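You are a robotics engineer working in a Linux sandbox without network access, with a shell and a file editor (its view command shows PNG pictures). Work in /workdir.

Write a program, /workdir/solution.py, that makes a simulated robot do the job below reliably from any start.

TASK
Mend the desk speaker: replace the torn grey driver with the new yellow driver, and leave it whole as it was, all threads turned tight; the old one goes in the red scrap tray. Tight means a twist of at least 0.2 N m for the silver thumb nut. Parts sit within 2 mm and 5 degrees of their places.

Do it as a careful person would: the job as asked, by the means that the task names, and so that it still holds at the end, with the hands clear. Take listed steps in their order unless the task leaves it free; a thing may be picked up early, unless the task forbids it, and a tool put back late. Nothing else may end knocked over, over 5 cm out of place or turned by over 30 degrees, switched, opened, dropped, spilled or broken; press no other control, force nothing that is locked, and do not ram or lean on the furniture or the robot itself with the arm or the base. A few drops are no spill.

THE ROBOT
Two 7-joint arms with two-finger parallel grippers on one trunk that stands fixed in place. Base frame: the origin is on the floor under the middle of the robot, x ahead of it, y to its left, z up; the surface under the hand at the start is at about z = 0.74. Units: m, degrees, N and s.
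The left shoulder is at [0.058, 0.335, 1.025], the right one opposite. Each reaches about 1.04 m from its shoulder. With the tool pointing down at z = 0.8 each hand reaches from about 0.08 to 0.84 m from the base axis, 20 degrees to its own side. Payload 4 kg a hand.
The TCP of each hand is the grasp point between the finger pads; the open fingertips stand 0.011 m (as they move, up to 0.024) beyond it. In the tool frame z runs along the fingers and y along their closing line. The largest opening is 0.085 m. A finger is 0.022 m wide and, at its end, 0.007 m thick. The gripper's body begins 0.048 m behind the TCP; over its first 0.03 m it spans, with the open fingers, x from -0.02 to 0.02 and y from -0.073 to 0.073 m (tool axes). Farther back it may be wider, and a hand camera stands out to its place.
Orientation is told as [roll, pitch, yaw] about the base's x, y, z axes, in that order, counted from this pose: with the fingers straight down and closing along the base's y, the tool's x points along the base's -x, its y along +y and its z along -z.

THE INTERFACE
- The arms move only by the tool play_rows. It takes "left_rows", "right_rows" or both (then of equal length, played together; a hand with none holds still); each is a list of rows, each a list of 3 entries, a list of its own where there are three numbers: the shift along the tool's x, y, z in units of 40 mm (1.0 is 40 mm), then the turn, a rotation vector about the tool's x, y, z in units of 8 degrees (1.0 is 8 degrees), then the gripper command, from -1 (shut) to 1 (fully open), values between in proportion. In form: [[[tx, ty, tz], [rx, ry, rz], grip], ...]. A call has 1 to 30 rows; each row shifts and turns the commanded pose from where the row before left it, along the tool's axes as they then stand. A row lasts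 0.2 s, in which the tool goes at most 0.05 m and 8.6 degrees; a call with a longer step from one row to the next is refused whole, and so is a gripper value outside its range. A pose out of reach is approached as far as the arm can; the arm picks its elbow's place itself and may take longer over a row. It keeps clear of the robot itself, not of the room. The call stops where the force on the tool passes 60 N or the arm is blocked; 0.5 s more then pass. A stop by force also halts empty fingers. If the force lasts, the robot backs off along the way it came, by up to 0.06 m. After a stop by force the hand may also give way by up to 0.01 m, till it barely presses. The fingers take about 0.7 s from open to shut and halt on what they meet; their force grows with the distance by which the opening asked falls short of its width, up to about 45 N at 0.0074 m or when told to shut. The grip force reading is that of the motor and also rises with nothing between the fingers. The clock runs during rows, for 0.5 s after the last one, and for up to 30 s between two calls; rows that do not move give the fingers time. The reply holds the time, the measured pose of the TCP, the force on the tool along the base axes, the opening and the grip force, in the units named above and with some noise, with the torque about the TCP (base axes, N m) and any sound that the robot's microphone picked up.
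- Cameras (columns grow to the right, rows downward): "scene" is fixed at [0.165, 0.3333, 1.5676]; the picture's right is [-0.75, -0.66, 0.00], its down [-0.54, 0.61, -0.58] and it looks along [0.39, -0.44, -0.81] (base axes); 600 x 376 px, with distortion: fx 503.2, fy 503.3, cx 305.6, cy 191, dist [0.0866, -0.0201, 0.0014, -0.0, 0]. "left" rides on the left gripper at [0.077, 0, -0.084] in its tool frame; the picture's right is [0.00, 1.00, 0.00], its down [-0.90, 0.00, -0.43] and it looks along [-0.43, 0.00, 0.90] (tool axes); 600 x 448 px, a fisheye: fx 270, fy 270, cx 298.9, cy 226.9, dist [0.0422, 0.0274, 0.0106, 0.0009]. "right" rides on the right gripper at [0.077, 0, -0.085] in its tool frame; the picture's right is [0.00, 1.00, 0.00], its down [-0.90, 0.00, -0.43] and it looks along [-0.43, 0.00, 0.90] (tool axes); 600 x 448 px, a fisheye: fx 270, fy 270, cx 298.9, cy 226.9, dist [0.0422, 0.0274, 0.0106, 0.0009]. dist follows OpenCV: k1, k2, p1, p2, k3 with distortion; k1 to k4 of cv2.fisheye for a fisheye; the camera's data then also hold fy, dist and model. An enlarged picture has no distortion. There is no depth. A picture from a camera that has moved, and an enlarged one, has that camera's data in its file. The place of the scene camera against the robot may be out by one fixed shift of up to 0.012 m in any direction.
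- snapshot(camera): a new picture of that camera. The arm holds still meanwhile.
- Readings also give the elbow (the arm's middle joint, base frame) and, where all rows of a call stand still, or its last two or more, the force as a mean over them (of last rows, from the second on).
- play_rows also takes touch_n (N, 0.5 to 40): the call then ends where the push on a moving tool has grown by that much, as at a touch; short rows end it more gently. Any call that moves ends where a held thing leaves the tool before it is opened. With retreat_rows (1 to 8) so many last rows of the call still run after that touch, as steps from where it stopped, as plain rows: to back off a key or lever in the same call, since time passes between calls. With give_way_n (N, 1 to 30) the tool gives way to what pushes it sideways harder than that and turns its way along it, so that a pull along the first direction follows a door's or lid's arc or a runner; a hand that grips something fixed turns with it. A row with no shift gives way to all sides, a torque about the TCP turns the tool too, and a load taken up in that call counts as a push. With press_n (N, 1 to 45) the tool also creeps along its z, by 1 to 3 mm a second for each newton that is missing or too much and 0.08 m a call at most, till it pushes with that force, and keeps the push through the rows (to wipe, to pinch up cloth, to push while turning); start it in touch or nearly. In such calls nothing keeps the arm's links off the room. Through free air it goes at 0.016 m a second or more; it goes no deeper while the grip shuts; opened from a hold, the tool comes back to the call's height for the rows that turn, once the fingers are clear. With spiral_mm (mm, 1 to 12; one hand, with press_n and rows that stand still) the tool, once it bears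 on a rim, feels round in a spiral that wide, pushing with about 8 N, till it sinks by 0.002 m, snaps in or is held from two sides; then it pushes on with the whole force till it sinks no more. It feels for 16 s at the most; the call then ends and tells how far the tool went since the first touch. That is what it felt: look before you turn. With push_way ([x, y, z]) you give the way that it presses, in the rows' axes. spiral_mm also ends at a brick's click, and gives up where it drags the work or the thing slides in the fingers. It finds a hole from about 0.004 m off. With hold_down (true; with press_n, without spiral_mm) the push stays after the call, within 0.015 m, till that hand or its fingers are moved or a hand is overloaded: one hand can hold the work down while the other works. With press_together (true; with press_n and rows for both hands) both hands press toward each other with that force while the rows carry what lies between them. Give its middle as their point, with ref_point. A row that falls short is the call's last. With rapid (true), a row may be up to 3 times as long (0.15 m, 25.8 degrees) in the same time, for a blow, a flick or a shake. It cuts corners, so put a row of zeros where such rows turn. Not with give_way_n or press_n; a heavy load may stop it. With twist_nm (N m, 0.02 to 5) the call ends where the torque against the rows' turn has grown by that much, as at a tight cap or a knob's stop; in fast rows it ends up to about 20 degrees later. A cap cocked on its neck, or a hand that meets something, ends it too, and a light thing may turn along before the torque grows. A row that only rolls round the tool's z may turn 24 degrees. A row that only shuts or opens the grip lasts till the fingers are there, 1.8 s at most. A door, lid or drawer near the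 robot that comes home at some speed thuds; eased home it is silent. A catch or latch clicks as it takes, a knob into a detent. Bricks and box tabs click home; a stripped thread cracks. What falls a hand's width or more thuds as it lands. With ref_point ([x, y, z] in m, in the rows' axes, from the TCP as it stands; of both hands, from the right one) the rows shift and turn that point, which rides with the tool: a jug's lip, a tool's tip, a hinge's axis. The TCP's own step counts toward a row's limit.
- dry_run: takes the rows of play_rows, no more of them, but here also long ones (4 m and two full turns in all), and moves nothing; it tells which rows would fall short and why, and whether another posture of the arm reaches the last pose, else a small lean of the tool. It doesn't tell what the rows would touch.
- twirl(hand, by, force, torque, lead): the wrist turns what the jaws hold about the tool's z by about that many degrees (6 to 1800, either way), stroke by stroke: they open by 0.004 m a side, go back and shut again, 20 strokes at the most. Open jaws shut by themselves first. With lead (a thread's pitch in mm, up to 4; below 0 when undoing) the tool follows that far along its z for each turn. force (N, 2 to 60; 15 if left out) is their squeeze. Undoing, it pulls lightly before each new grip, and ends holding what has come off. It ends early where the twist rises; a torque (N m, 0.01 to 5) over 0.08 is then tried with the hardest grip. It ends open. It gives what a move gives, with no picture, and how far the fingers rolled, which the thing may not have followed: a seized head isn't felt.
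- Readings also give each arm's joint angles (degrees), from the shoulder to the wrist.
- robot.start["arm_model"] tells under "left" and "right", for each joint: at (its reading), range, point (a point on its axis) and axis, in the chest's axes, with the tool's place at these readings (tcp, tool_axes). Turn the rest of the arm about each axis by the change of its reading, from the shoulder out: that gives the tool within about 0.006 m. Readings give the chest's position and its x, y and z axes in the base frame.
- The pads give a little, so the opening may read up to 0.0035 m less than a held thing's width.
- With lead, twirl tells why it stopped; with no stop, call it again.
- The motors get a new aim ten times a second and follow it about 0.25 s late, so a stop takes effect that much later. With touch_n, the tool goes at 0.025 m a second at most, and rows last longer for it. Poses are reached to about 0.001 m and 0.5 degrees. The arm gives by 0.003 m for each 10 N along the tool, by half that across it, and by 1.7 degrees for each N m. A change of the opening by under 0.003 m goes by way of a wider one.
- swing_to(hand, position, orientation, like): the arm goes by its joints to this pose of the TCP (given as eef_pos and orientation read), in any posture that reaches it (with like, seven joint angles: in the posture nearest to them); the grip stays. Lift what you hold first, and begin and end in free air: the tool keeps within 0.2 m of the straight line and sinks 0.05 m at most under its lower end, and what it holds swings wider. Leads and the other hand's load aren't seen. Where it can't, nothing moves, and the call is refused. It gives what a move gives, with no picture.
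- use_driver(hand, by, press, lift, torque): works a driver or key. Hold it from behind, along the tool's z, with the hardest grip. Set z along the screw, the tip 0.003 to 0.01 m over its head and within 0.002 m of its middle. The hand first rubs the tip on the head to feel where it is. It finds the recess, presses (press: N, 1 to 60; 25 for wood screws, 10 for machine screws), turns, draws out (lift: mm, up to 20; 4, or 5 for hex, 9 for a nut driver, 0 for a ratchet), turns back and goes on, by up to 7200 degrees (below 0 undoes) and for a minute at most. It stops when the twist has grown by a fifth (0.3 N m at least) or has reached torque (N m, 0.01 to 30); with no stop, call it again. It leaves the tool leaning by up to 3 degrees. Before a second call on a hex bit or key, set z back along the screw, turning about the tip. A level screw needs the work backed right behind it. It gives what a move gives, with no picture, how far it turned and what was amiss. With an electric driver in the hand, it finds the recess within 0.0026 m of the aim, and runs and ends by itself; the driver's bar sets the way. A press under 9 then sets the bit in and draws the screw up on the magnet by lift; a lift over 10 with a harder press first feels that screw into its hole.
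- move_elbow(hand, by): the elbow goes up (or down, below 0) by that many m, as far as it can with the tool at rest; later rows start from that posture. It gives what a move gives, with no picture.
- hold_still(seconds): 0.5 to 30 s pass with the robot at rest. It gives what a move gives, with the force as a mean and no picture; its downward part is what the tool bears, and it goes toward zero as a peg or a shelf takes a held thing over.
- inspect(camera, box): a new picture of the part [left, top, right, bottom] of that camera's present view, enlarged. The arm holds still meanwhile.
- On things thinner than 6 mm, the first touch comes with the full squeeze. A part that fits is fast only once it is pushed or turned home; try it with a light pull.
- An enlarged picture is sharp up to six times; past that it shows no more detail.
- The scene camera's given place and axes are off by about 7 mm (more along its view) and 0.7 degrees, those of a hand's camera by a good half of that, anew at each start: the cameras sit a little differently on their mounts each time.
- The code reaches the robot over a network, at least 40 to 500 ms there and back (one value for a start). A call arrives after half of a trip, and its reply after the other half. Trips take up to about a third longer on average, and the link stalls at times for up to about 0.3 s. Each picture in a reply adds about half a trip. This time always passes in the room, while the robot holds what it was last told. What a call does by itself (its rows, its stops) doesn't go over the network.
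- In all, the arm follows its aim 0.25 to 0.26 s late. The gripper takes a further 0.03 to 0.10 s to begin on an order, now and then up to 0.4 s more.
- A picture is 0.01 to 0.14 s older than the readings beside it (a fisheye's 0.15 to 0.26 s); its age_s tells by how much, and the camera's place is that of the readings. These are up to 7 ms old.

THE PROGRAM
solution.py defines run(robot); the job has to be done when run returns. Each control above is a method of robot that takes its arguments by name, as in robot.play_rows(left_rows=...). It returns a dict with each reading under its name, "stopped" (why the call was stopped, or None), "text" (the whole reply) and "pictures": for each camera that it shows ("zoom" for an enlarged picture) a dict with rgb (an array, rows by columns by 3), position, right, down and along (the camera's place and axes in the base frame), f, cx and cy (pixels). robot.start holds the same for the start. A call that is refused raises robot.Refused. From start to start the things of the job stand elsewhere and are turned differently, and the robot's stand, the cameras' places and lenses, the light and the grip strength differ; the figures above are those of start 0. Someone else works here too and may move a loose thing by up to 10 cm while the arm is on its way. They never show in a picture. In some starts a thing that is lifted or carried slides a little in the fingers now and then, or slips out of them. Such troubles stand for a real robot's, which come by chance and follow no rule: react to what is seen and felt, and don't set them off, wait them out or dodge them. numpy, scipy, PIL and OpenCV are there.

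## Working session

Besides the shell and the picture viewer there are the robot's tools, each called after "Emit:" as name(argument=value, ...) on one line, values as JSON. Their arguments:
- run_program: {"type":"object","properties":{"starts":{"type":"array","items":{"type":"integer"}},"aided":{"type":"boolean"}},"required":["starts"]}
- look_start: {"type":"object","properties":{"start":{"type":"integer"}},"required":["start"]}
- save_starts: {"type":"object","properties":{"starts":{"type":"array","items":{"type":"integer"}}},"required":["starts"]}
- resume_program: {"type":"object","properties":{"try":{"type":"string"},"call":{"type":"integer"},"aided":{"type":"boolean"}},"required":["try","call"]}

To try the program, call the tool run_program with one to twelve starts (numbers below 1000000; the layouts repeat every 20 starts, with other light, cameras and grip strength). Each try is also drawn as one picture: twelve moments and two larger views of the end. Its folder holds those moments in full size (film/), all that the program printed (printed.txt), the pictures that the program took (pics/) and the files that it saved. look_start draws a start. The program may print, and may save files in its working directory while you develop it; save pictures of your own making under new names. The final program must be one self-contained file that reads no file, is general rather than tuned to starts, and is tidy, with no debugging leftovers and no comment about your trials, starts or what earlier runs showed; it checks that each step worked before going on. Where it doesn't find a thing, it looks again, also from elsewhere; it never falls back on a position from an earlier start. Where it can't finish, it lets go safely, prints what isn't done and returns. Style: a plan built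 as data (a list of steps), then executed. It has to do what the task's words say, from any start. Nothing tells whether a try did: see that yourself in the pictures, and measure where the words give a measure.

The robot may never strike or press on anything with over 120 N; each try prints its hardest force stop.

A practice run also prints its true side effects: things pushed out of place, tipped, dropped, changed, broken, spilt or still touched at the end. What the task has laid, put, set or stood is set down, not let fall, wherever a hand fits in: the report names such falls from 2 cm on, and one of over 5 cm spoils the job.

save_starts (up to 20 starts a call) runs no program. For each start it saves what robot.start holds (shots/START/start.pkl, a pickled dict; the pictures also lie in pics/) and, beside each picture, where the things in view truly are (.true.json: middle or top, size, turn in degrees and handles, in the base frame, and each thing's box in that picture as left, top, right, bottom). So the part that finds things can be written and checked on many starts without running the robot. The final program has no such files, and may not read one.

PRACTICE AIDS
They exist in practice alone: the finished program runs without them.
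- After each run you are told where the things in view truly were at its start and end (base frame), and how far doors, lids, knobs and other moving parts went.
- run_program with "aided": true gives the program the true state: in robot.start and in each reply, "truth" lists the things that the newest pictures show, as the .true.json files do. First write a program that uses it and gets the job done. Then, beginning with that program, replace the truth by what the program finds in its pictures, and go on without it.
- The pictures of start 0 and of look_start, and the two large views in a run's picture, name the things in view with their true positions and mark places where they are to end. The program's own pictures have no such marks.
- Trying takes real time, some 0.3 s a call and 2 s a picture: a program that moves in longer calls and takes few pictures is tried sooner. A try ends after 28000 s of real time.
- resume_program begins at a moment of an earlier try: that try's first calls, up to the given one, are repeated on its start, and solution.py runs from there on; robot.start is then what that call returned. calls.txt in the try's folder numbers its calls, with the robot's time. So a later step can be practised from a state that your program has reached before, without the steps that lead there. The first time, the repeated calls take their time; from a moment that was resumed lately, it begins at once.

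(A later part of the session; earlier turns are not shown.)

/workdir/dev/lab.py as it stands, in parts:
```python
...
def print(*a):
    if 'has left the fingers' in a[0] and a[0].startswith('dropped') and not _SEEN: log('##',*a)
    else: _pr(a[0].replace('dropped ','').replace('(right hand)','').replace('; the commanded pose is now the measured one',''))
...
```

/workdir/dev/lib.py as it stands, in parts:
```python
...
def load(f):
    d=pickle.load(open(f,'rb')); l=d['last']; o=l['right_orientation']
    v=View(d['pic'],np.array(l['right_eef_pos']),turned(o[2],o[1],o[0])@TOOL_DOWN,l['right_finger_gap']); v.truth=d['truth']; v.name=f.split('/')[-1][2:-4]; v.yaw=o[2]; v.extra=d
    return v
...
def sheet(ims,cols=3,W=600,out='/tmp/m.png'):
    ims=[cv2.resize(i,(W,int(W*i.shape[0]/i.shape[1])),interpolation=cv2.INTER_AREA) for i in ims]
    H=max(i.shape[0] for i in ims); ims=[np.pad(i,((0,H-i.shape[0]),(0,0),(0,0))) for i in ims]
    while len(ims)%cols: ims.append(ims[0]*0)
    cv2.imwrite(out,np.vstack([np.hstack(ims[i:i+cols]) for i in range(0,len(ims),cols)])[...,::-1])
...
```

```bash
cd /workdir; ls /tmp/flats.pkl; grep -h "LOCATE\|FOUND" runs/044_start15/log.txt | head -6; grep -h "LOCATE" runs/044_start3/log.txt runs/044_start7/log.txt  runs/044_start4/log.txt; ls runs/044_start15 | grep "^z_1[3-5]"; cd dev; python3 - <<'EOF'
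from lib import *
def views(run,a,b):
    fs=sorted(glob.glob('/workdir/runs/%s/z_*.pkl'%run)); return [load(f) for f in fs if a<int(f.split('z_')[1].split('_')[0])<b and 'hunt' in f]
ims=[]
for r,a in (('044_start15',131),('044_start3',224),('044_start7',213)):
    vs=views(r,a,a+18); ims+=[vs[i].data['rgb'] for i in (0,2,4,6)]
sheet(ims,4,480)
EOF
```

```text
/tmp/flats.pkl
      LOCATE 0.40 [  0.2909  -0.4891   0.7374  10.438    0.7656 177.1366] 3.8s
      FOUND [  0.2909  -0.4891   0.7394  10.438    0.7656 177.1366] ([0.449, -0.229, 0.834], 48) calls 16
      LOCATE 0.48 [  0.2851  -0.4882   0.7319   3.9258  -0.2562 179.4559] 3.0s
      FOUND [  0.2851  -0.4882   0.7339   3.9258  -0.2562 179.4559] ([0.449, -0.229, 0.834], 48) calls 16
      LOCATE 0.45 [ 0.2841 -0.4913  0.7324 -5.4245  1.2765  0.1483] 3.8s
      FOUND [ 0.2841 -0.4913  0.7344 -5.4245  1.2765  0.1483] ([0.449, -0.229, 0.834], 48) calls 16
      LOCATE 0.52 [  0.4892  -0.1412   0.8208  -3.1499  -1.41   -89.1073] 3.4s
      LOCATE 0.58 [ 0.3498 -0.0968  0.7375  3.9806  1.2815 82.0231] 3.4s
      LOCATE 0.37 [  0.5826  -0.4372   0.7389  17.1275   0.834  179.3932] 3.3s
      LOCATE 0.39 [  0.5531  -0.1659   0.7913 -72.9415 -78.7723  74.4069] 3.8s
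      LOCATE 0.38 [   0.5431   -0.1643    0.7837    1.6181   60.335  -177.5512] 3.1s
      LOCATE 0.37 [   0.5436   -0.1674    0.7854    7.7534   61.2368 -170.7228] 2.7s
      LOCATE 0.39 [  0.5535  -0.1425   0.7941  21.2343 -85.6588 -20.8021] 2.9s
      LOCATE 0.46 [   0.4154   -0.1264    0.8304  -29.0079    4.8019 -101.4347] 3.7s
      LOCATE 0.57 [ 0.5181 -0.1269  0.7607 -1.8022 19.014  44.5317] 3.4s
      LOCATE 0.36 [  0.4651  -0.0705   0.7888  12.2872 -79.386  149.4889] 3.7s
      LOCATE 0.34 [   0.4712   -0.0835    0.7942   29.8537   74.976  -161.803 ] 3.3s
      LOCATE 0.34 [  0.4715  -0.0868   0.7968   9.721  -78.3768 -19.1242] 2.9s
      LOCATE 0.35 [  0.4696  -0.0881   0.7864 -22.3958 -75.1982  15.6564] 3.1s
      LOCATE 0.34 [  0.4715  -0.0885   0.7994 -16.7841  79.2248 153.9069] 2.8s
      LOCATE 0.50 [  0.5699   0.02     0.7454  -5.6293   0.0433 -23.986 ] 3.7s
      LOCATE 0.57 [  0.5571   0.0851   0.7387   1.4637   0.3519 -39.9698] 2.8s
      LOCATE 0.61 [  0.3835  -0.2932   0.7385   1.7038   1.3318 108.4706] 3.2s
      LOCATE 0.38 [  0.4643  -0.0246   0.826   38.2941   1.6958 100.1956] 3.0s
      LOCATE 0.35 [  0.4665  -0.0228   0.8294  44.26    -0.79   103.0118] 2.9s
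      LOCATE 0.48 [  0.4286   0.0036   0.8395  11.4041 -12.503  110.1229] 2.7s
      LOCATE 0.57 [  0.3247  -0.0773   0.7441  13.6683   0.663  148.4521] 3.0s
      LOCATE 0.54 [  0.3194  -0.1114   0.7441 -12.8243   6.0686 -35.2679] 2.8s
      LOCATE 0.53 [  0.4643   0.0192   0.8107   9.789   -0.9197 117.2692] 3.4s
      LOCATE 0.61 [  0.3381  -0.0389   0.7367   3.854    0.7407 -55.4096] 3.5s
      LOCATE 0.56 [  0.3038  -0.0168   0.737    2.7645  -0.5758 114.6967] 3.6s
      LOCATE 0.59 [  0.427    0.0019   0.8155   8.6783  -0.6088 113.648 ] 3.0s
      LOCATE 0.50 [  0.429    0.0029   0.8222   0.0819  -8.2824 -65.0909] 2.9s
      LOCATE 0.64 [  0.313   -0.0755   0.7435  -5.6096  -5.8123 -74.031 ] 3.0s
z_131_vantages.pkl
z_133_hunt_flat.pkl
z_135_hunt_flat.pkl
z_137_hunt_flat.pkl
z_139_hunt_flat.pkl
z_141_hunt_flat.pkl
z_143_hunt_flat.pkl
z_145_hunt_flat.pkl
z_147_hunt_flat.pkl
z_154_hunt_flat.pkl
z_156_hunt_flat.pkl
z_158_hunt_flat.pkl
```

View /tmp/m.png

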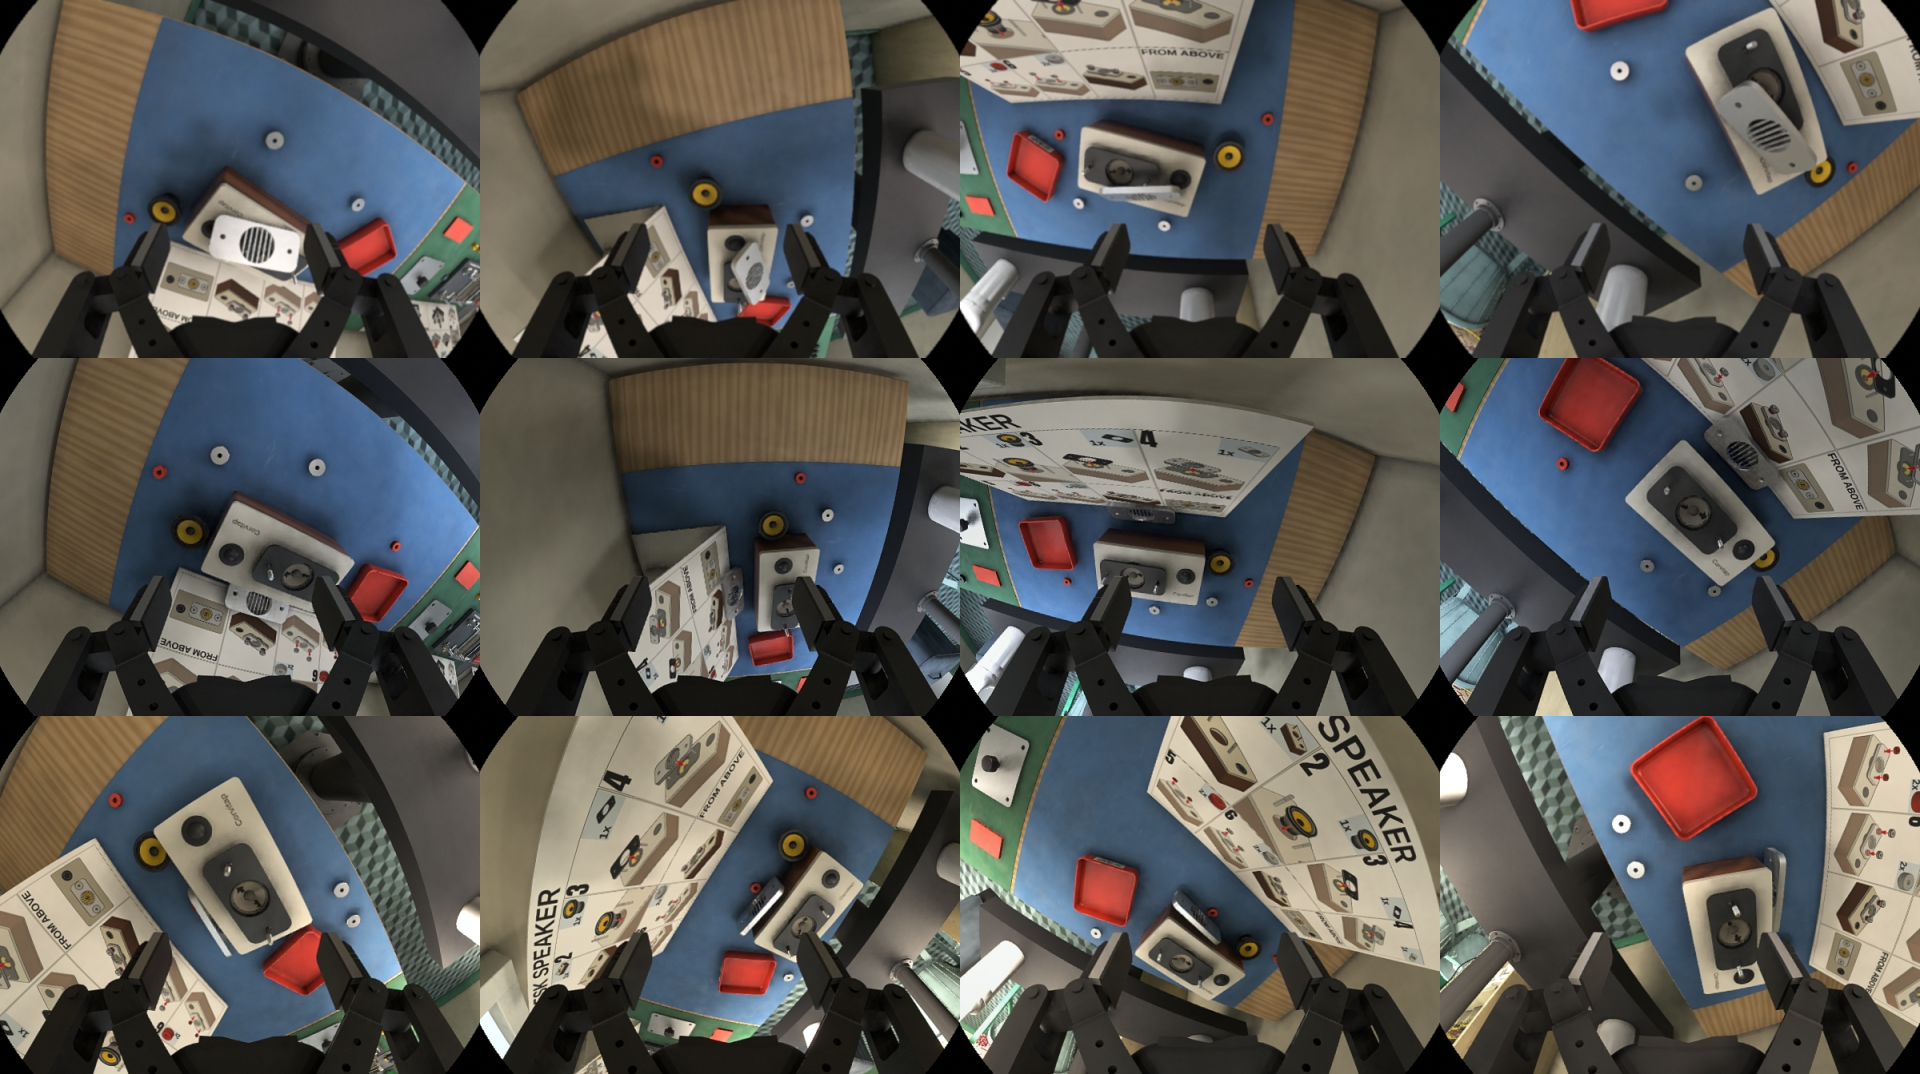

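```bash
cd /workdir && ls runs | grep -E "start(8|10|108|110|218|210)$"; python3 - <<'EOF'
import json,glob
for s in (8,108,10,110):
    T={}
    for c in ('scene','right','left'):
        for t in json.load(open(f'shots/{s}/pics/000_{c}.true.json'))['things']:
            if any(k in t['name'] for k in ('driver','cabinet','tray','leaflet')): T.setdefault(t['name'],(c,t.get('centre'),t.get('size'),t.get('yaw'),t.get('tilt')))
    print(s); [print('  ',k,v) for k,v in T.items()]
EOF
```

```text
004_start10
004_start8
013_start8
015_start10
015_start8
016_start10
017_start10
033_start218
8
   wooden speaker cabinet ('scene', [0.43, -0.16, 0.796], [0.2, 0.11, 0.112], -23.0, 0)
   torn grey driver ('scene', [0.408, -0.15, 0.8], [0.056, 0.056, 0.036], -23.0, 0)
   red scrap tray ('scene', [0.423, 0.092, 0.755], [0.12, 0.12, 0.03], -76.0, 0)
   desk speaker leaflet ('scene', [0.693, -0.075, 0.873], [0.42, 0.193, 0.265], -89.0, 0)
108
   wooden speaker cabinet ('scene', [0.431, -0.159, 0.796], [0.2, 0.11, 0.112], -23.0, 0)
   torn grey driver ('scene', [0.408, -0.15, 0.8], [0.056, 0.056, 0.036], -23.0, 0)
   red scrap tray ('scene', [0.423, 0.092, 0.755], [0.12, 0.12, 0.03], -76.0, 0)
   desk speaker leaflet ('scene', [0.693, -0.075, 0.873], [0.42, 0.193, 0.265], -89.0, 0)
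10
   wooden speaker cabinet ('scene', [0.5, -0.313, 0.812], [0.2, 0.11, 0.112], -21.0, 10)
   new yellow driver ('scene', [0.605, -0.333, 0.763], [0.056, 0.056, 0.036], -79.0, 8)
   torn grey driver ('scene', [0.477, -0.305, 0.812], [0.056, 0.056, 0.036], -25.0, 10)
   red scrap tray ('scene', [0.517, -0.132, 0.755], [0.12, 0.12, 0.03], 27.0, 0)
   desk speaker leaflet ('scene', [0.786, -0.224, 0.873], [0.42, 0.193, 0.265], -88.0, 0)
110
   wooden speaker cabinet ('scene', [0.502, -0.311, 0.81], [0.2, 0.11, 0.112], -21.0, 8)
   torn grey driver ('scene', [0.479, -0.302, 0.81], [0.056, 0.056, 0.036], -39.0, 8)
   red scrap tray ('scene', [0.517, -0.132, 0.755], [0.12, 0.12, 0.03], 27.0, 0)
   desk speaker leaflet ('scene', [0.786, -0.224, 0.873], [0.42, 0.193, 0.265], -88.0, 0)
```

Emit:
look_start(start=8)

```text
time: 0.0
left_eef_pos: [0.4539, 0.0727, 1.0584]
left_orientation: [0.0, 0.0, 0.0]
left_ft_force: [0.0, 0.2, 0.3]
left_wrist_torque: [-0.02, -0.01, -0.07]
left_finger_gap: 0.0854
left_grasp_force: 0.0
left_joint angles: [22.2, 23.4, -16.8, 75.7, 6.7, 81.9, 141.3]
left_elbow: [0.2161, 0.2735, 1.4108]
right_eef_pos: [0.396, -0.3721, 1.1051]
right_orientation: [0.0, 0.0, 0.0]
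right_ft_force: [-0.1, -0.4, -0.5]
right_wrist_torque: [-0.02, -0.03, 0.01]
right_finger_gap: 0.0853
right_grasp_force: 0.0
right_joint angles: [20.1, 3.1, 29.6, 92.8, -1.5, 84.5, -170.4]
right_elbow: [0.0872, -0.3256, 1.4452]
chest position: [-0.0, 0.0001, 1.0248]
chest axes: [[1.0, 0.0, 0.0], [0.0, 1.0, 0.0], [0.0, 0.0, 1.0]]
pictures: runs/045_start8/pics/000_scene.png, runs/045_start8/pics/000_right.png, runs/045_start8/pics/000_left.png
```

Emit:
look_start(start=10)

```text
time: 0.0
left_eef_pos: [0.4542, -0.072, 1.0805]
left_orientation: [0.0, 0.0, 0.0]
left_ft_force: [-1.1, -0.2, -0.4]
left_wrist_torque: [0.01, 0.01, 0.02]
left_finger_gap: 0.0849
left_grasp_force: 0.0
left_joint angles: [49.6, 36.3, 10.0, 49.1, -5.9, 95.0, 137.9]
left_elbow: [0.2245, 0.1441, 1.3616]
right_eef_pos: [0.459, -0.5962, 1.0441]
right_orientation: [0.0, 0.0, 0.0]
right_ft_force: [0.0, 0.0, -1.0]
right_wrist_torque: [0.02, 0.05, -0.01]
right_finger_gap: 0.0851
right_grasp_force: 0.0
right_joint angles: [-14.5, 25.2, 30.8, 77.2, -12.8, 81.0, -135.1]
right_elbow: [0.2358, -0.3792, 1.4025]
chest position: [-0.0001, 0.0, 1.0247]
chest axes: [[1.0, 0.0, 0.0], [0.0, 1.0, 0.0], [0.0, 0.0, 1.0]]
pictures: runs/046_start10/pics/000_scene.png, runs/046_start10/pics/000_right.png, runs/046_start10/pics/000_left.png
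```

```bash
cd /workdir; ls; wc -l src/*.py; cat build.sh; cat src/a_core.py
```

```text
__pycache__
bak
build.sh
dev
pics
runs
shots
solution.py
src
start0
  227 src/a_core.py
  115 src/b_hand.py
  257 src/c_find.py
  241 src/d_bench.py
  853 src/e_job.py
 1693 total
#!/bin/sh
# usage: build.sh [extra files]; with no files the plain program is built
cd /workdir && cat src/[a-e]_*.py "$@" > solution.py && python3 -m py_compile solution.py && wc -l solution.py
"""Mend the desk speaker: take it apart, swap the driver and screw it together again."""
from contextlib import suppress
from copy import copy
from dataclasses import dataclass
from itertools import product

import cv2
import numpy as np
from scipy import ndimage
from scipy.spatial.transform import Rotation

TABLE = 0.74
CABINET_TOP, STUD_TOP = TABLE + 0.07, TABLE + 0.112
SHOULDER = np.array([0.058, -0.335])
TOOL_DOWN = np.diag([-1.0, 1.0, -1.0])
LENS = np.array([0.077, 0.0, -0.0855])  # the hand camera's place in the tool's axes


class Trouble(Exception):
    """A step hasn't worked out."""


# ---------------------------------------------------------------- geometry
# A pose is x, y, z of the middle of a thing's underside, then its roll, pitch and yaw.

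def turned(yaw, pitch=0.0, roll=0.0):
    return Rotation.from_euler("xyz", [roll, pitch, yaw], degrees=True).as_matrix()


def axes_of(pose):
    return turned(pose[5], pose[4], pose[3])


def angles(axes):
    """Roll, pitch and yaw of some axes."""
    return Rotation.from_matrix(axes).as_euler("xyz", degrees=True)


def heading(degrees):
    return np.array([np.cos(np.radians(degrees)), np.sin(np.radians(degrees))])


def nearest(angle, to, period=360.0):
    """The angle, shifted by whole periods to lie closest to another."""
    return to + (angle - to + period / 2) % period - period / 2


def bearing(xy):
    """Direction of a place as seen from the right shoulder."""
    return np.degrees(np.arctan2(xy[1] - SHOULDER[1], xy[0] - SHOULDER[0]))


def apart(a, b):
    return np.hypot(a[0] - b[0], a[1] - b[1])


def placed(points, pose):
    """Points of a thing in the base frame."""
    return points @ axes_of(pose).T + pose[:3]


def covers(pose, size, places):
    """Which places lie within the ground plan of a box."""
    local = abs((places[..., :2] - pose[:2]) @ turned(pose[5])[:2, :2])
    return (local[..., 0] < size[0] / 2) & (local[..., 1] < size[1] / 2)


def fingertip(gap):
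    """How far the fingertips stand beyond the TCP at an opening."""
    return np.interp(gap, [0, 0.024, 0.04, 0.058, 0.07, 0.085], [0.024, 0.0238, 0.0224, 0.0194, 0.0162, 0.0109])


# ---------------------------------------------------------------- outlines

def circle(radius, top, bottom=None, centre=(0, 0), hole=False, count=48):
    """Outline points as rows of x, y, normal x, normal y, top height, bottom height."""
    normal = heading(np.arange(count) * 360 / count).T
    heights = np.tile([top, top if bottom is None else bottom], (count, 1))
    return np.hstack([normal * radius + centre, -normal if hole else normal, heights])


def oblong(length, width, corner, top, bottom, count=24):
    rows = []
    for sign in (1, -1):
        for t in np.linspace(-1, 1, count):
            rows.append([sign * length / 2, t * (width / 2 - corner), sign, 0, top, bottom])
            rows.append([t * (length / 2 - corner), sign * width / 2, 0, sign, top, bottom])
    return np.array(rows)


# ---------------------------------------------------------------- pictures

class View:
    """A picture of the hand camera, with the hand as it then stood.

    A mount is how the camera is off its nominal place: a shift and three turns in its own axes.
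    """

    def __init__(self, picture, tcp, tool, gap):
        self.data, self.tcp, self.tool, self.gap = picture, tcp, tool, gap
        self.rgb = cv2.GaussianBlur(picture["rgb"].astype(np.float32), (0, 0), 0.8)
        self.hidden = np.zeros(self.rgb.shape[:2], np.uint8)
        self.position = tcp + tool @ LENS
        self.axes = Rotation.from_matrix(np.column_stack([picture[k] for k in ("right", "down", "along")])).as_matrix()

    def eye(self, mount):
        return self.position + self.axes @ mount[:3]

    def project(self, points, mount):
        d = self.data
        local = (points - self.eye(mount)) @ (self.axes @ axes_of(mount))
        if d.get("model") == "fisheye":
            radius = np.maximum(np.hypot(local[..., 0], local[..., 1]), 1e-9)
            angle = np.arctan2(radius, local[..., 2])
            scale = angle * np.polyval([*d["dist"][::-1], 1], angle ** 2) / radius
        else:
            scale = 1 / np.maximum(local[..., 2], 1e-3)
        return local[..., :2] * scale[..., None] * [d["f"], d.get("fy", d["f"])] + [d["cx"], d["cy"]]

    def without(self, boxes, mount):
        """This view, leaving out what lies behind some boxes, each given as a pose and a size."""
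        view, steps = copy(self), np.linspace(-0.5, 0.5, 5)
        view.hidden = self.hidden.copy()
        for pose, size in boxes:
            box = np.stack(np.meshgrid(steps, steps, [0, 1]), -1).reshape(-1, 3) * size
            pixels = np.clip(self.project(placed(box, pose), mount), -3000, 3000)
            cv2.fillConvexPoly(view.hidden, cv2.convexHull(pixels.astype(np.int32)), 1)
        return view

    def shows(self, points, mount):
        """Which points lie in the picture and are neither hidden nor behind the hand."""
        pixels = self.project(points, mount)
        inside = np.clip(pixels, 4, np.array(self.rgb.shape[1::-1]) - 5)
        seen = (inside == pixels).all(-1) & (self.hidden[inside[..., 1].astype(int), inside[..., 0].astype(int)] == 0)
        if self.data.get("model") == "fisheye":
            seen &= np.linalg.norm(pixels - [self.data["cx"], self.data["cy"]], axis=-1) < 0.95 * self.data["f"]
        eye = (self.eye(mount) - self.tcp) @ self.tool
        ray = (points - self.tcp) @ self.tool - eye
        for face in (0.013, 0.0, -0.013):
            share = (face - eye[0]) / np.minimum(ray[..., 0], -1e-9)
            side = abs(eye[1] + share * ray[..., 1]) - self.gap / 2
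            back = fingertip(self.gap) - eye[2] - share * ray[..., 2]
            finger = (back > -0.002) & (side > -0.002) & (side < 0.011 + np.maximum(0.25 * back, 1.6 * back - 0.03))
            seen &= ~((share < 1) & (finger | (back > fingertip(self.gap) + 0.042)))
        return seen

    def at(self, image, pixels):
        """The values of an image of this view's size at some pixels."""
        column, row = np.moveaxis(np.clip(pixels + 0.5, 0, np.array(image.shape[::-1]) - 1).astype(int), -1, 0)
        return image[row, column]

    def grain(self, blur):
        """The picture's edges as complex numbers: twice the angle across them, and up to 1 in size."""
        twice = ((blur * (cv2.Sobel(self.rgb, -1, 1, 0) + 1j * cv2.Sobel(self.rgb, -1, 0, 1))) ** 2).sum(2)
        return ndimage.gaussian_filter(twice / (abs(twice) + 200), blur)

    def sample(self, pixels):
        pixels = pixels.astype(np.float32)
        return cv2.remap(self.rgb, pixels[..., 0], pixels[..., 1], cv2.INTER_LINEAR, borderMode=cv2.BORDER_REPLICATE)


def trace(view, outline, pose, mount):
    """The points of a silhouette that are in view, their pixels, the directions across it and the pixels per metre."""
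    normal = np.column_stack([outline[:, 2:4], np.zeros(len(outline))])
    points = outline[:, [0, 1, 4]]
    eye = (view.eye(mount) - pose[:3]) @ axes_of(pose)
    points[:, 2] = np.where(((eye - points) * normal).sum(1) > 0, outline[:, 5], outline[:, 4])
    keep = ~np.isnan(points[:, 2])
    points, normal = points[keep], normal[keep]
    keep = view.shows(placed(points, pose), mount)
    points, normal = points[keep], normal[keep]
    if len(points) < 4:
        return None
    pixels = view.project(placed(points, pose), mount)
    tangent = view.project(placed(points + 1e-4 * np.cross([0, 0, 1], normal), pose), mount) - pixels
    length = np.linalg.norm(tangent, axis=1, keepdims=True) + 1e-9
    return points, pixels, tangent[:, ::-1] * [1, -1] / length, np.median(length) / 1e-4


def find_edges(view, outline, pose, mount, reach):
    """For each outline point in view, the strongest colour step across the silhouette within reach."""
    traced = trace(view, outline, pose, mount)
    if not traced:
        return None
    points, pixels, across, scale = traced
    half = int(np.ceil(2 * reach * scale)) + 3
    steps = np.arange(-half, half + 1) * 0.5
    profile = view.sample(pixels[:, None] + steps[None, :, None] * across[:, None])
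    contrast = np.linalg.norm(profile[:, 4:] - profile[:, :-4], axis=2)
    steps = steps[2:-2]
    best = np.clip((contrast * (1 - 0.3 * (steps / steps[-1]) ** 2)).argmax(1), 1, len(steps) - 2)
    before, peak, after = (contrast[np.arange(len(best)), best + k] for k in (-1, 0, 1))
    shift = steps[best] + 0.25 * np.clip((before - after) / np.minimum(before - 2 * peak + after, -1e-6), -2, 2)
    sharp = (peak > 5) & (peak > 0.98 * np.maximum(before, after))
    return points, pixels + shift[:, None] * across, across, sharp, scale


def fit(views, outline, pose, spread, mount, mount_spread=(0,) * 6, reaches=(0.004, 0.002, 0.001)):
    """Lay an outline on the edges in the views.

    The spreads say how far each number of the pose and of the camera's mount may be off.
    Gives the pose, the mount and the share of the outline that lies on an edge.
    """
    prior = np.array([*pose, *mount], float)
    sigma = np.array([*spread, *mount_spread], float)
    state, free, share = prior.copy(), np.flatnonzero(sigma), 0.0
    for reach in reaches:
        found = [(view, find_edges(view, outline, state[:6], state[6:], reach)) for view in views]
        found = [(view, *edges) for view, edges in found if edges]
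        if not found:
            return prior[:6], prior[6:], 0.0

        def misfit(s):
            return np.concatenate([((view.project(placed(points, s[:6]), s[6:]) - pixels) * across).sum(1)
                                   for view, points, pixels, across, _, _ in found])

        sharp = np.concatenate([edges[4] for edges in found])
        width = max(0.35 * reach * np.mean([edges[5] for edges in found]), 0.6)
        miss = misfit(state)
        slope = np.column_stack([(misfit(state + np.eye(12)[k] * sigma[k] * 1e-3) - miss) * 1e3 for k in free])
        offset, step = (state - prior)[free] / sigma[free], np.zeros(len(free))
        for softness in (2, 1.5, 1, 1, 1, 1):
            weight = sharp / (1 + ((miss + slope @ step) / (width * softness)) ** 2) / (2 * width) ** 2
            step = -np.linalg.solve(slope.T * weight @ slope + np.eye(len(free)), slope.T * weight @ miss + offset)
        state[free] += step * sigma[free]
        share = np.mean(sharp & (abs(misfit(state)) < 1.2))
    return state[:6], state[6:], share
```

```bash
cd /workdir; cat src/b_hand.py
```

```text
# ---------------------------------------------------------------- the hand

def attitude(xy, yaw, lean, tilt, cant):
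    """The tool's axes at a yaw: leaning away from the shoulder, tilted about the fingers' closing line and canted along it."""
    return turned(bearing(xy), -lean) @ turned(yaw - bearing(xy), tilt, cant) @ TOOL_DOWN


def lean_for(xy, z):
    """The lean that brings a far place within reach."""
    beyond = apart(xy, SHOULDER) - np.sqrt(0.72 ** 2 - (z - 0.705) ** 2)
    return np.degrees(np.arcsin(np.clip(beyond / 0.32, 0, 0.6)))


class Hand:
    """Turns poses into rows, and keeps track of where the arm was last told to be."""

    def __init__(self, robot, side, reply):
        self.robot, self.side, self.reply = robot, side, reply
        self.aim, self.axes, self.opening = self.position, self.tool, self.gap
        self.yaw, self.lean, self.tilt, self.cant = self.measured_yaw(), 0.0, 0.0, 0.0

    def read(self, name):
        return self.reply[f"{self.side}_{name}"]

    @property
    def position(self):
        return np.array(self.read("eef_pos"))

    @property
    def tool(self):
        return turned(*self.read("orientation")[::-1]) @ TOOL_DOWN

    @property
    def gap(self):
        return self.read("finger_gap")

    def measured_yaw(self):
        """The right hand's yaw with its whole turns, which the last wrist joint tells."""
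        expected = bearing(self.position) - 170 + 1.15 * self.read("joint angles")[6]
        return nearest(self.read("orientation")[2], expected)

    def row(self, aim, axes):
        shift = self.axes.T @ (aim - self.aim) / 0.04
        turn = Rotation.from_matrix(self.axes.T @ axes).as_rotvec(degrees=True) / 8
        self.aim, self.axes = aim, axes
        return [shift.tolist(), turn.tolist(), float(np.clip(self.opening / 0.0425 - 1, -1, 1))]

    def wait(self, count=1, opening=None):
        """Rows that stand still; the first one may work the fingers."""
        if opening is not None:
            self.opening = opening
        return [[[0, 0, 0], [0, 0, 0], self.row(self.aim, self.axes)[2]]] * count

    def line(self, xy=None, z=None, yaw=None, lean=None, tilt=None, cant=None, step=0.045):
        """Rows along a straight line; what is left out stays as it is."""
        start = np.array([*self.aim, self.yaw, self.lean, self.tilt, self.cant])
        wanted = [*(self.aim[:2] if xy is None else xy[:2]), z, yaw, lean, tilt, cant]
        end = np.array([old if new is None else new for old, new in zip(start, wanted)])
        askew = Rotation.from_matrix(self.axes @ attitude(start, *start[3:]).T).as_rotvec()
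        turn = np.linalg.norm((end - start)[3:]) + np.degrees(np.linalg.norm(askew)) + max(start[4], end[4]) / 2
        count = int(np.ceil(max(np.linalg.norm(end[:3] - start[:3]) / step, turn / 8, 1)))
        self.yaw, self.lean, self.tilt, self.cant = end[3:]
        return [self.row(point[:3], Rotation.from_rotvec(askew * left).as_matrix() @ attitude(point, *point[3:]))
                for point, left in zip(np.linspace(start, end, count + 1)[1:], np.linspace(1, 0, count + 1)[1:])]

    def roll(self, yaw, rise=0.0, step=23.5):
        """Rows that only turn the tool about its own axis and follow a thread along it."""
        count = int(np.ceil(max(abs(yaw - self.yaw) / step, 1)))
        spin = Rotation.from_euler("z", (self.yaw - yaw) / count, degrees=True).as_matrix()
        self.yaw = yaw
        return [self.row(self.aim - self.axes[:, 2] * rise / count, self.axes @ spin) for _ in range(count)]

    def play(self, rows, trust=0.3, **options):
        """Play the rows. Gives the reason why they didn't run to their end, or None."""
        for first in range(0, len(rows), 30):
            self.reply = self.robot.play_rows(**{f"{self.side}_rows": rows[first:first + 30]}, **options)
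            if self.reply["stopped"]:
                break
        stop = self.reply["stopped"]
        askew = Rotation.from_matrix(self.tool @ self.axes.T).magnitude() > np.radians(5)
        if not stop and (askew or np.linalg.norm(self.position - self.aim) > 0.012):
            stop = "the arm fell short"
        self.follow(1.0 if stop else trust)
        return stop

    def move(self, rows, **options):
        """Play rows that have to run to their end."""
        stop = self.play(rows, **options)
        if stop:
            raise Trouble(stop)

    def swing(self, position, yaw, posture):
        """Go by the joints to an upright pose, in the posture nearest to the given one."""
        self.reply = self.robot.swing_to(hand=self.side, position=list(position), orientation=[0, 0, nearest(yaw, 0)],
                                         like=list(posture))
        self.aim, self.axes = self.position, self.tool
        self.yaw, self.lean, self.tilt, self.cant = yaw, 0.0, 0.0, 0.0

    def follow(self, trust):
        """Draw the tracked aim toward the measured pose."""
        error = Rotation.from_matrix(self.tool @ self.axes.T).as_rotvec()
        self.aim = self.aim + trust * (self.position - self.aim)
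        self.axes = Rotation.from_rotvec(trust * error).as_matrix() @ self.axes
        if trust == 1.0 and self.side == "right":
            self.yaw = self.measured_yaw()

    def view(self, box=None):
        """A picture from the hand: the whole fisheye, or an enlarged part of it."""
        if box is None:
            picture = self.robot.snapshot(camera=self.side)["pictures"][self.side]
        else:
            picture = self.robot.inspect(camera=self.side, box=list(box))["pictures"]["zoom"]
        return View(picture, self.position, self.tool, self.gap)
```

```bash
cd /workdir; cat src/c_find.py
```

```text
# ---------------------------------------------------------------- finding things

@dataclass(frozen=True, eq=False)
class Kind:
    """What a thing looks like from above, and how the fingers take it."""
    name: str
    size: tuple          # length, width, height
    symmetry: int        # degrees after which it looks the same; 0 if it is round
    outline: np.ndarray  # its edges
    marks: tuple         # colours, each with the points where it shows
    grip: float = 0.0    # height of the fingertips over its underside
    profile: tuple = ()  # radius and height of each corner of a round part
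    lies: tuple = ()     # pitches at which it can lie toppled, each with the height of the band where it is then taken
    colour: str = "grey"  # how it looks whichever way it lies
    knurl: float = 0.0   # radius at which it is ribbed
    middles: tuple = ()  # the colours round its middle when upright and when upside down
    window: np.ndarray = None  # the edges in the middle of a flat part


def ring(radius, centre=(0, 0)):
    return circle(radius, 0, centre=centre, count=12)[:, :2]


def frame(length, width):
    return oblong(length, width, 0.012, 0, 0, count=6)[:, :2]


def stud_holes(radius, top, bottom):
    return np.vstack([circle(radius, top, bottom, (x, 0), True, 16) for x in (-0.047, 0.047)])


TWEETER = (0.071, 0.012)
BAR_PITCH = 0.048 / 7
UPSIDE_DOWN = -180
DRIVER_SHAPE = (((0.017, 0), (0.017, 0.012), (0.016, 0.013), (0.024, 0.028), (0.028, 0.028), (0.028, 0.036), (0.0205, 0.036)),
                ((-68.6, 0.032), (UPSIDE_DOWN, 0.006)))
CABINET = Kind("cabinet", (0.2, 0.11, 0.07), 360,
               np.vstack([oblong(0.2004, 0.1104, 0.01, 0.0695, 0.061), circle(0.017, 0.07, centre=TWEETER)]),
               (("pale", frame(0.186, 0.096)), ("not pale", frame(0.214, 0.124)),
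                ("dark", ring(0.01, TWEETER)), ("pale", ring(0.024, TWEETER))))
TRAY = Kind("scrap tray", (0.12, 0.12, 0.03), 90, oblong(0.12, 0.12, 0.015, 0.03, 0),
            (("red", frame(0.104, 0.104)), ("not red", frame(0.14, 0.14))))
NEW_DRIVER = Kind("new driver", (0.056, 0.056, 0.036), 0, circle(0.0192, 0.033),
                  (("yellowish", ring(0.015)), ("not yellow", ring(0.023)), ("dark", ring(0.025)), ("some mat", ring(0.055))),
                  0.0308, *DRIVER_SHAPE, middles=("yellowish", "dark"))
OLD_DRIVER = Kind("old driver", (0.056, 0.056, 0.036), 0, np.vstack([circle(0.0195, 0.033), circle(0.028, 0.036, np.nan)]),
                  (("grey", ring(0.015)), ("dark", ring(0.025)), ("not dark", ring(0.04))),
                  0.0308, *DRIVER_SHAPE, middles=("grey", "dark"))
PLATE = Kind("clamp plate", (0.122, 0.06, 0.004), 180,
             np.vstack([oblong(0.1224, 0.0604, 0.015, 0.004, 0, 12), circle(0.024, 0.004, 0, hole=True),
                        stud_holes(0.0036, 0.004, 0)]),
             (("dark", frame(0.112, 0.052)), ("not dark", frame(0.135, 0.073)), ("not dark", ring(0.017))),
             -0.0003, colour="dark", window=circle(0.024, 0, count=12))
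GRILLE = Kind("grille", (0.122, 0.057, 0.009), 180,
              np.vstack([oblong(0.1224, 0.0573, 0.015, 0.009, 0.009, 12), circle(0.0243, 0.009, count=24),
                         stud_holes(0.0035, 0.009, 0.009)]),
              (("grey", frame(0.112, 0.05)), ("not grey", frame(0.136, 0.072)), ("some pale", frame(0.1, 0.05))),
              0.002, window=np.array([(x, y, 1, 0) for x in (-0.014, 0, 0.014) for y in (-0.012, 0, 0.012)]))
WASHER = Kind("washer", (0.02, 0.02, 0.009), 0, circle(0.01, 0.009),
              (("red", ring(0.007)), ("not red", ring(0.014)), ("not red", ring(0.02))), 0.0015,
              ((0.0035, 0), (0.01, 0), (0.01, 0.009), (0.0035, 0.009)), ((-90, 0.0045),), "red")
NUT = Kind("thumb nut", (0.026, 0.026, 0.014), 0, np.vstack([circle(0.013, 0.014), circle(0.0033, 0.014, count=16)]),
           (("grey", ring(0.006)), ("grey", ring(0.0105)), ("not grey", ring(0.017)), ("mat", ring(0.03))), 0.002,
           ((0.0038, 0), (0.007, 0), (0.007, 0.0035), (0.013, 0.0035), (0.013, 0.014), (0.0033, 0.014)),
           ((-90, 0.00875), (UPSIDE_DOWN, 0.00875)), "silver", knurl=0.013)


def hues(view, rgb):
    """Names the colours of some pixels of a view; the mat in it tells what the light is like."""
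    def tints(rgb):
        log = np.log(rgb + 3)
        return log[..., 0] - log[..., 1], log[..., 2] - log[..., 1], rgb[..., 0]

    red, blue, light = tints(view.rgb[::4, ::4])
    blueish = (blue - red > 0.3) & (blue > 0.1)
    mat_blue, mat_light = (np.median((blue - red)[blueish]), np.median(light[blueish])) if blueish.any() else (0.55, 65)
    red, blue, light = tints(rgb)
    mat = blue - red > 0.45 * mat_blue
    grey = ~mat & (abs(red) < 0.3) & (blue > -0.4)
    pale = grey & (light > min(1.7 * mat_light, 170))
    return {"mat": mat, "bare": blue - red > 0.62 * mat_blue, "wood": abs(red - blue + mat_blue - 1.12) < 0.22,
            "grey": grey, "pale": pale, "dark": grey & ~pale, "silver": grey & (light > min(mat_light, 110)),
            "red": red > 0.65, "yellow": (blue < -0.75) & (red < 0.65),
            "yellowish": (blue + np.maximum(red, 0) < -0.27) & (red < 0.65)}


def chart(view, mount, points):
    """The colours that a view shows at these points, and which of them it shows at all."""
    return {"seen": view.shows(points, mount), **hues(view, view.sample(view.project(points, mount)))}


def search(view, mount, kind, around, reach, floor=TABLE):
    """Poses near a place at which a view shows the marks of a kind of thing, the best first, with their scores."""
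    cell = np.clip(kind.size[0] / 40, 0.001, 0.003)
    margin = int(max(np.linalg.norm(points, axis=1).max() for _, points in kind.marks) / cell) + 1
    half = int(reach / cell)
    steps = np.arange(-half - margin, half + margin + 1) * cell
    grid = np.dstack(np.broadcast_arrays(around[0] + steps[:, None], around[1] + steps, floor + kind.size[2]))
    colours = chart(view, mount, grid)
    layers = [np.where(colours["seen"], 2 * (colours[name.split()[-1]] ^ name.startswith("not")), 1).astype(np.uint8)
              for name, _ in kind.marks]
    yaws, side = np.arange(0, kind.symmetry or 1, 5), 2 * half + 1
    scores = np.ones((len(yaws), side, side), np.float32)
    for score, yaw in zip(scores, yaws):
        for layer, (name, points) in zip(layers, kind.marks):
            corners = np.round(points @ turned(yaw)[:2, :2].T / cell).astype(int) + margin
            hits = sum(layer[i:i + side, j:j + side] for i, j in corners) * np.float32(0.5 / len(points))
            score *= np.minimum(3 * hits, 1) if name.startswith("some") else hits
    best, found = cv2.GaussianBlur(scores.max(0), (0, 0), 1), []
    while best.max() > 0.3 and len(found) < 4:
        i, j = np.unravel_index(best.argmax(), best.shape)
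        pose = [*grid[i + margin, j + margin, :2], floor, 0, 0, yaws[scores[:, i, j].argmax()]]
        found.append((np.array(pose, float), scores[:, i, j].max()))
        cv2.circle(best, (int(j), int(i)), int(0.8 * kind.size[1] / cell), 0, -1)
    return found


def section(kind, pitch):
    """Radii and heights of a round part's corners, counted from the band where it is taken; and how high that lies."""
    radii, heights = (np.array(kind.profile or [(kind.size[1] / 2, 0)]) - (0, dict(kind.lies).get(pitch, 0))).T
    cos, sin = heading(pitch)
    return radii, heights, max(radii * abs(sin) - heights * cos)


def likeness(kind, pitch, yaw, eye):
    """What shows of a round part from a place: points on its edges, the ways these run, and points on its faces."""
    axes, up = turned(yaw, pitch), np.array([0.0, 0.0, 1.0])
    radii, heights, _ = section(kind, pitch)
    eye, out = eye @ axes, np.insert(heading(np.arange(0, 360, 10)).T, 2, 0, 1)
    edges, ways, faces = [], [], []
    for radius, height, wider, higher in zip(radii, heights, np.diff(radii), np.diff(heights)):
        normal = (out * higher - up * wider) / np.hypot(wider, higher)
        for share in (0, 0.3, 0.7, 1):
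            points = out * (radius + share * wider) + up * (height + share * higher)
            sight = points[:, None] + (eye - points)[:, None] * np.geomspace(0.002, 0.3, 40)[:, None]
            hidden = np.hypot(sight[..., 0], sight[..., 1]) < np.interp(sight[..., 2], heights, radii, 0, 0)
            shown = ~hidden.any(1) & (normal @ axes[2] > 0.4)
            if share % 1:
                faces.append(points[shown & (normal @ axes[2] > 0.55)])
            if share % 1 == 0 or radius == radius + wider == kind.knurl:
                edges.append(points[shown])
                ways.append((0 * out + up if share % 1 else np.cross(up, out))[shown])
    return [np.vstack(points) @ axes.T for points in (edges, ways, faces)]


def recognise(view, mount, kind, places):
    """How well the edges and the colour of a round part are seen that lies in any way on one of these places; and its pose.

    The pose of a toppled part is that of the band where it is taken.
    """
    def at(image, points):
        return view.at(image, view.project(points, mount))

    eye, middle = view.eye(mount), places.mean(0)
    grain = view.grain(0.0006 * view.data["f"] / np.linalg.norm(eye - middle))
    colours, found = hues(view, view.rgb), [(-np.inf, 0.0, None)]
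    for pitch in (0, *dict(kind.lies)):
        lifted = places + (0, 0, section(kind, pitch)[2])
        for yaw in np.arange(0, 360, 6) if pitch % 180 else [0]:
            edges, ways, faces = likeness(kind, pitch, yaw, eye - lifted.mean(0))
            if not len(faces):
                continue
            colour = at(colours[kind.colour], faces[::len(faces) // 12 + 1] + lifted[:, None]).mean(1)
            if kind.middles and not pitch % 180:
                top = np.insert(ring(0.013), 2, kind.size[2] - 0.001, 1)
                colour *= at(colours[kind.middles[bool(pitch)]], top + places[:, None]).mean(1)
            likely = colour > 0.7
            if likely.any():
                along = (view.project(middle + edges + 1e-4 * ways, mount) - view.project(middle + edges, mount)) @ [1, -1j]
                support = -(at(grain, edges + lifted[likely, None]) * (along / abs(along)) ** 2).real.mean(1)
                scores = support * colour[likely]
                pose = np.array([*lifted[likely][scores.argmax()], 0, pitch, yaw])
                found.append((len(edges) * (scores.max() - 0.35), scores.max(), pose))
    return max(found, key=lambda match: match[0])[1:]


def leads(sightings):
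    """Where sightings agree: the sum of their weights and their mean pose, the best first.

    Each sighting is a weight, the side from which it was made and a pose; one counts for each side.
    """
    def same(pose, other):
        askew = abs(nearest(pose[5] - other[5], 0, 180))
        return pose[4] == other[4] and np.linalg.norm((pose - other)[:3]) < 0.006 and askew < 25

    sightings, found = sorted(sightings, key=lambda sighting: sighting[0]), []
    for _, _, pose in reversed(sightings):
        if not any(same(pose, other) for _, other in found):
            weights, poses = zip(*{side: (weight, other) for weight, side, other in sightings if same(pose, other)}.values())
            found.append((sum(weights), np.array([*np.average(poses, 0, weights)[:3], *pose[3:]])))
    return sorted(found, key=lambda lead: -lead[0])


def evidence(views, mount, grid, colour, cabinet):
    """For each point of a grid in space, the share of the views that show a colour there;
    and a quadratic form that tells how well they show an edge running in any way through it.
    """
    votes = count = forms = 0
    for view in views:
        eye, below = view.eye(mount), CABINET_TOP - grid[..., 2:]
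        behind = covers(cabinet, CABINET.size, grid + (eye - grid) * below / (eye[2] - grid[..., 2:])) & (below[..., 0] > 0)
        seen, pixels = view.shows(grid, mount) & ~behind, view.project(grid, mount)
        slope = np.stack(np.gradient(pixels @ [1, -1j]), -1)
        edge = 2 * seen * view.at(view.grain(1.0), pixels) / (abs(slope) ** 2).sum(-1)
        forms = forms - (edge[..., None, None] * slope[..., None] * slope[..., None, :]).real
        votes, count = votes + seen * view.at(hues(view, view.rgb)[colour], pixels), count + seen
    return votes / (count + 0.5), forms / (count + 1.0)[..., None, None]


def locate(views, mount, kind, grid, allowed, cabinet):
    """How well a flat part is seen in several views, lying at any slant within a grid; and its pose.

    Many poses are drawn at random, and the best ones are bettered in ever smaller steps.
    """
    def at(field, turns, middles, points):
        places = np.insert(points, 2, 0, 1) @ turns.as_matrix().transpose(0, 2, 1) + middles[:, None]
        cells = np.rint((places - grid[0, 0, 0]) / (grid[1, 1, 1] - grid[0, 0, 0])).astype(int)
        return field[tuple(np.moveaxis(np.clip(cells, 0, np.array(allowed.shape) - 1), -1, 0))]

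    def rate(turns, middles, field):
        score = at(votes, turns, middles, face).mean(1)
        for edges in (oblong(*kind.size[:2], 0.015, 0, 0, 4), kind.window):
            ways = np.insert(edges[:, [3, 2]] * (-1, 1), 2, 0, 1) @ turns.as_matrix().transpose(0, 2, 1)
            support = np.einsum("npi,npij,npj->n", ways, at(field, turns, middles, edges[:, :2]), ways) / len(edges)
            score *= np.sqrt(np.maximum(support, 0))
        return score

    votes, forms = evidence(views, mount, grid, kind.colour, cabinet)
    votes *= ndimage.binary_erosion(allowed)
    face = np.array([(x, y) for x in (-0.05, -0.032, 0.032, 0.05) for y in (-0.019, 0.019)])
    chance, count = np.random.default_rng(), 400_000
    spin, slant, way = chance.uniform(size=(3, count))
    turns = Rotation.from_euler("zxz", np.column_stack([360 * spin, 90 * slant ** 2, 360 * way]), degrees=True)
    middles = chance.choice(grid[votes >= 0.7 * votes.max()], count) - turns.apply([0.04, 0.015, 0])
    kept = np.argsort(-at(votes, turns, middles, face).mean(1))[:count // 3]
    blurred = ndimage.gaussian_filter(forms, (1.2, 1.2, 1.2, 0, 0))
    kept = kept[np.argsort(-rate(turns[kept], middles[kept], blurred))[:600]]
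    for spread in np.geomspace(0.006, 0.0008, 12):
        steps = chance.normal(0, spread, (40 * len(kept), 6))
        steps[::40] = 0
        turns = Rotation.from_rotvec(steps[:, 3:] / 0.04) * turns[kept.repeat(40)]
        middles = middles[kept.repeat(40)] + steps[:, :3]
        scores = rate(turns, middles, blurred if spread > 0.003 else forms).reshape(-1, 40)
        kept = (40 * np.arange(len(scores)) + scores.argmax(1))[np.argsort(-scores.max(1))[:len(scores) * 3 // 4]]
    axes = turns[kept[0]].as_matrix()
    axes[:, 1:] *= np.sign(axes[2, 2])
    return scores.max(), np.array([*(middles[kept[0]] - axes[:, 2] * kind.size[2]), *angles(axes)])


def bars_sunk(view, mount, pose):
    """Whether the grille's bars lie deep in its window, as they do when it is upside down."""
    def contrast(depth):
        x, y = np.meshgrid(np.arange(-2.5, 2.6, 0.5) * BAR_PITCH, np.linspace(-0.01, 0.01, 9))
        light = view.sample(view.project(placed(np.dstack([x, y, 0 * x + GRILLE.size[2] - depth]), pose), mount))
        return light[:, ::2].mean() - light[:, 1::2].mean()

    return contrast(0.004) > contrast(0)
```

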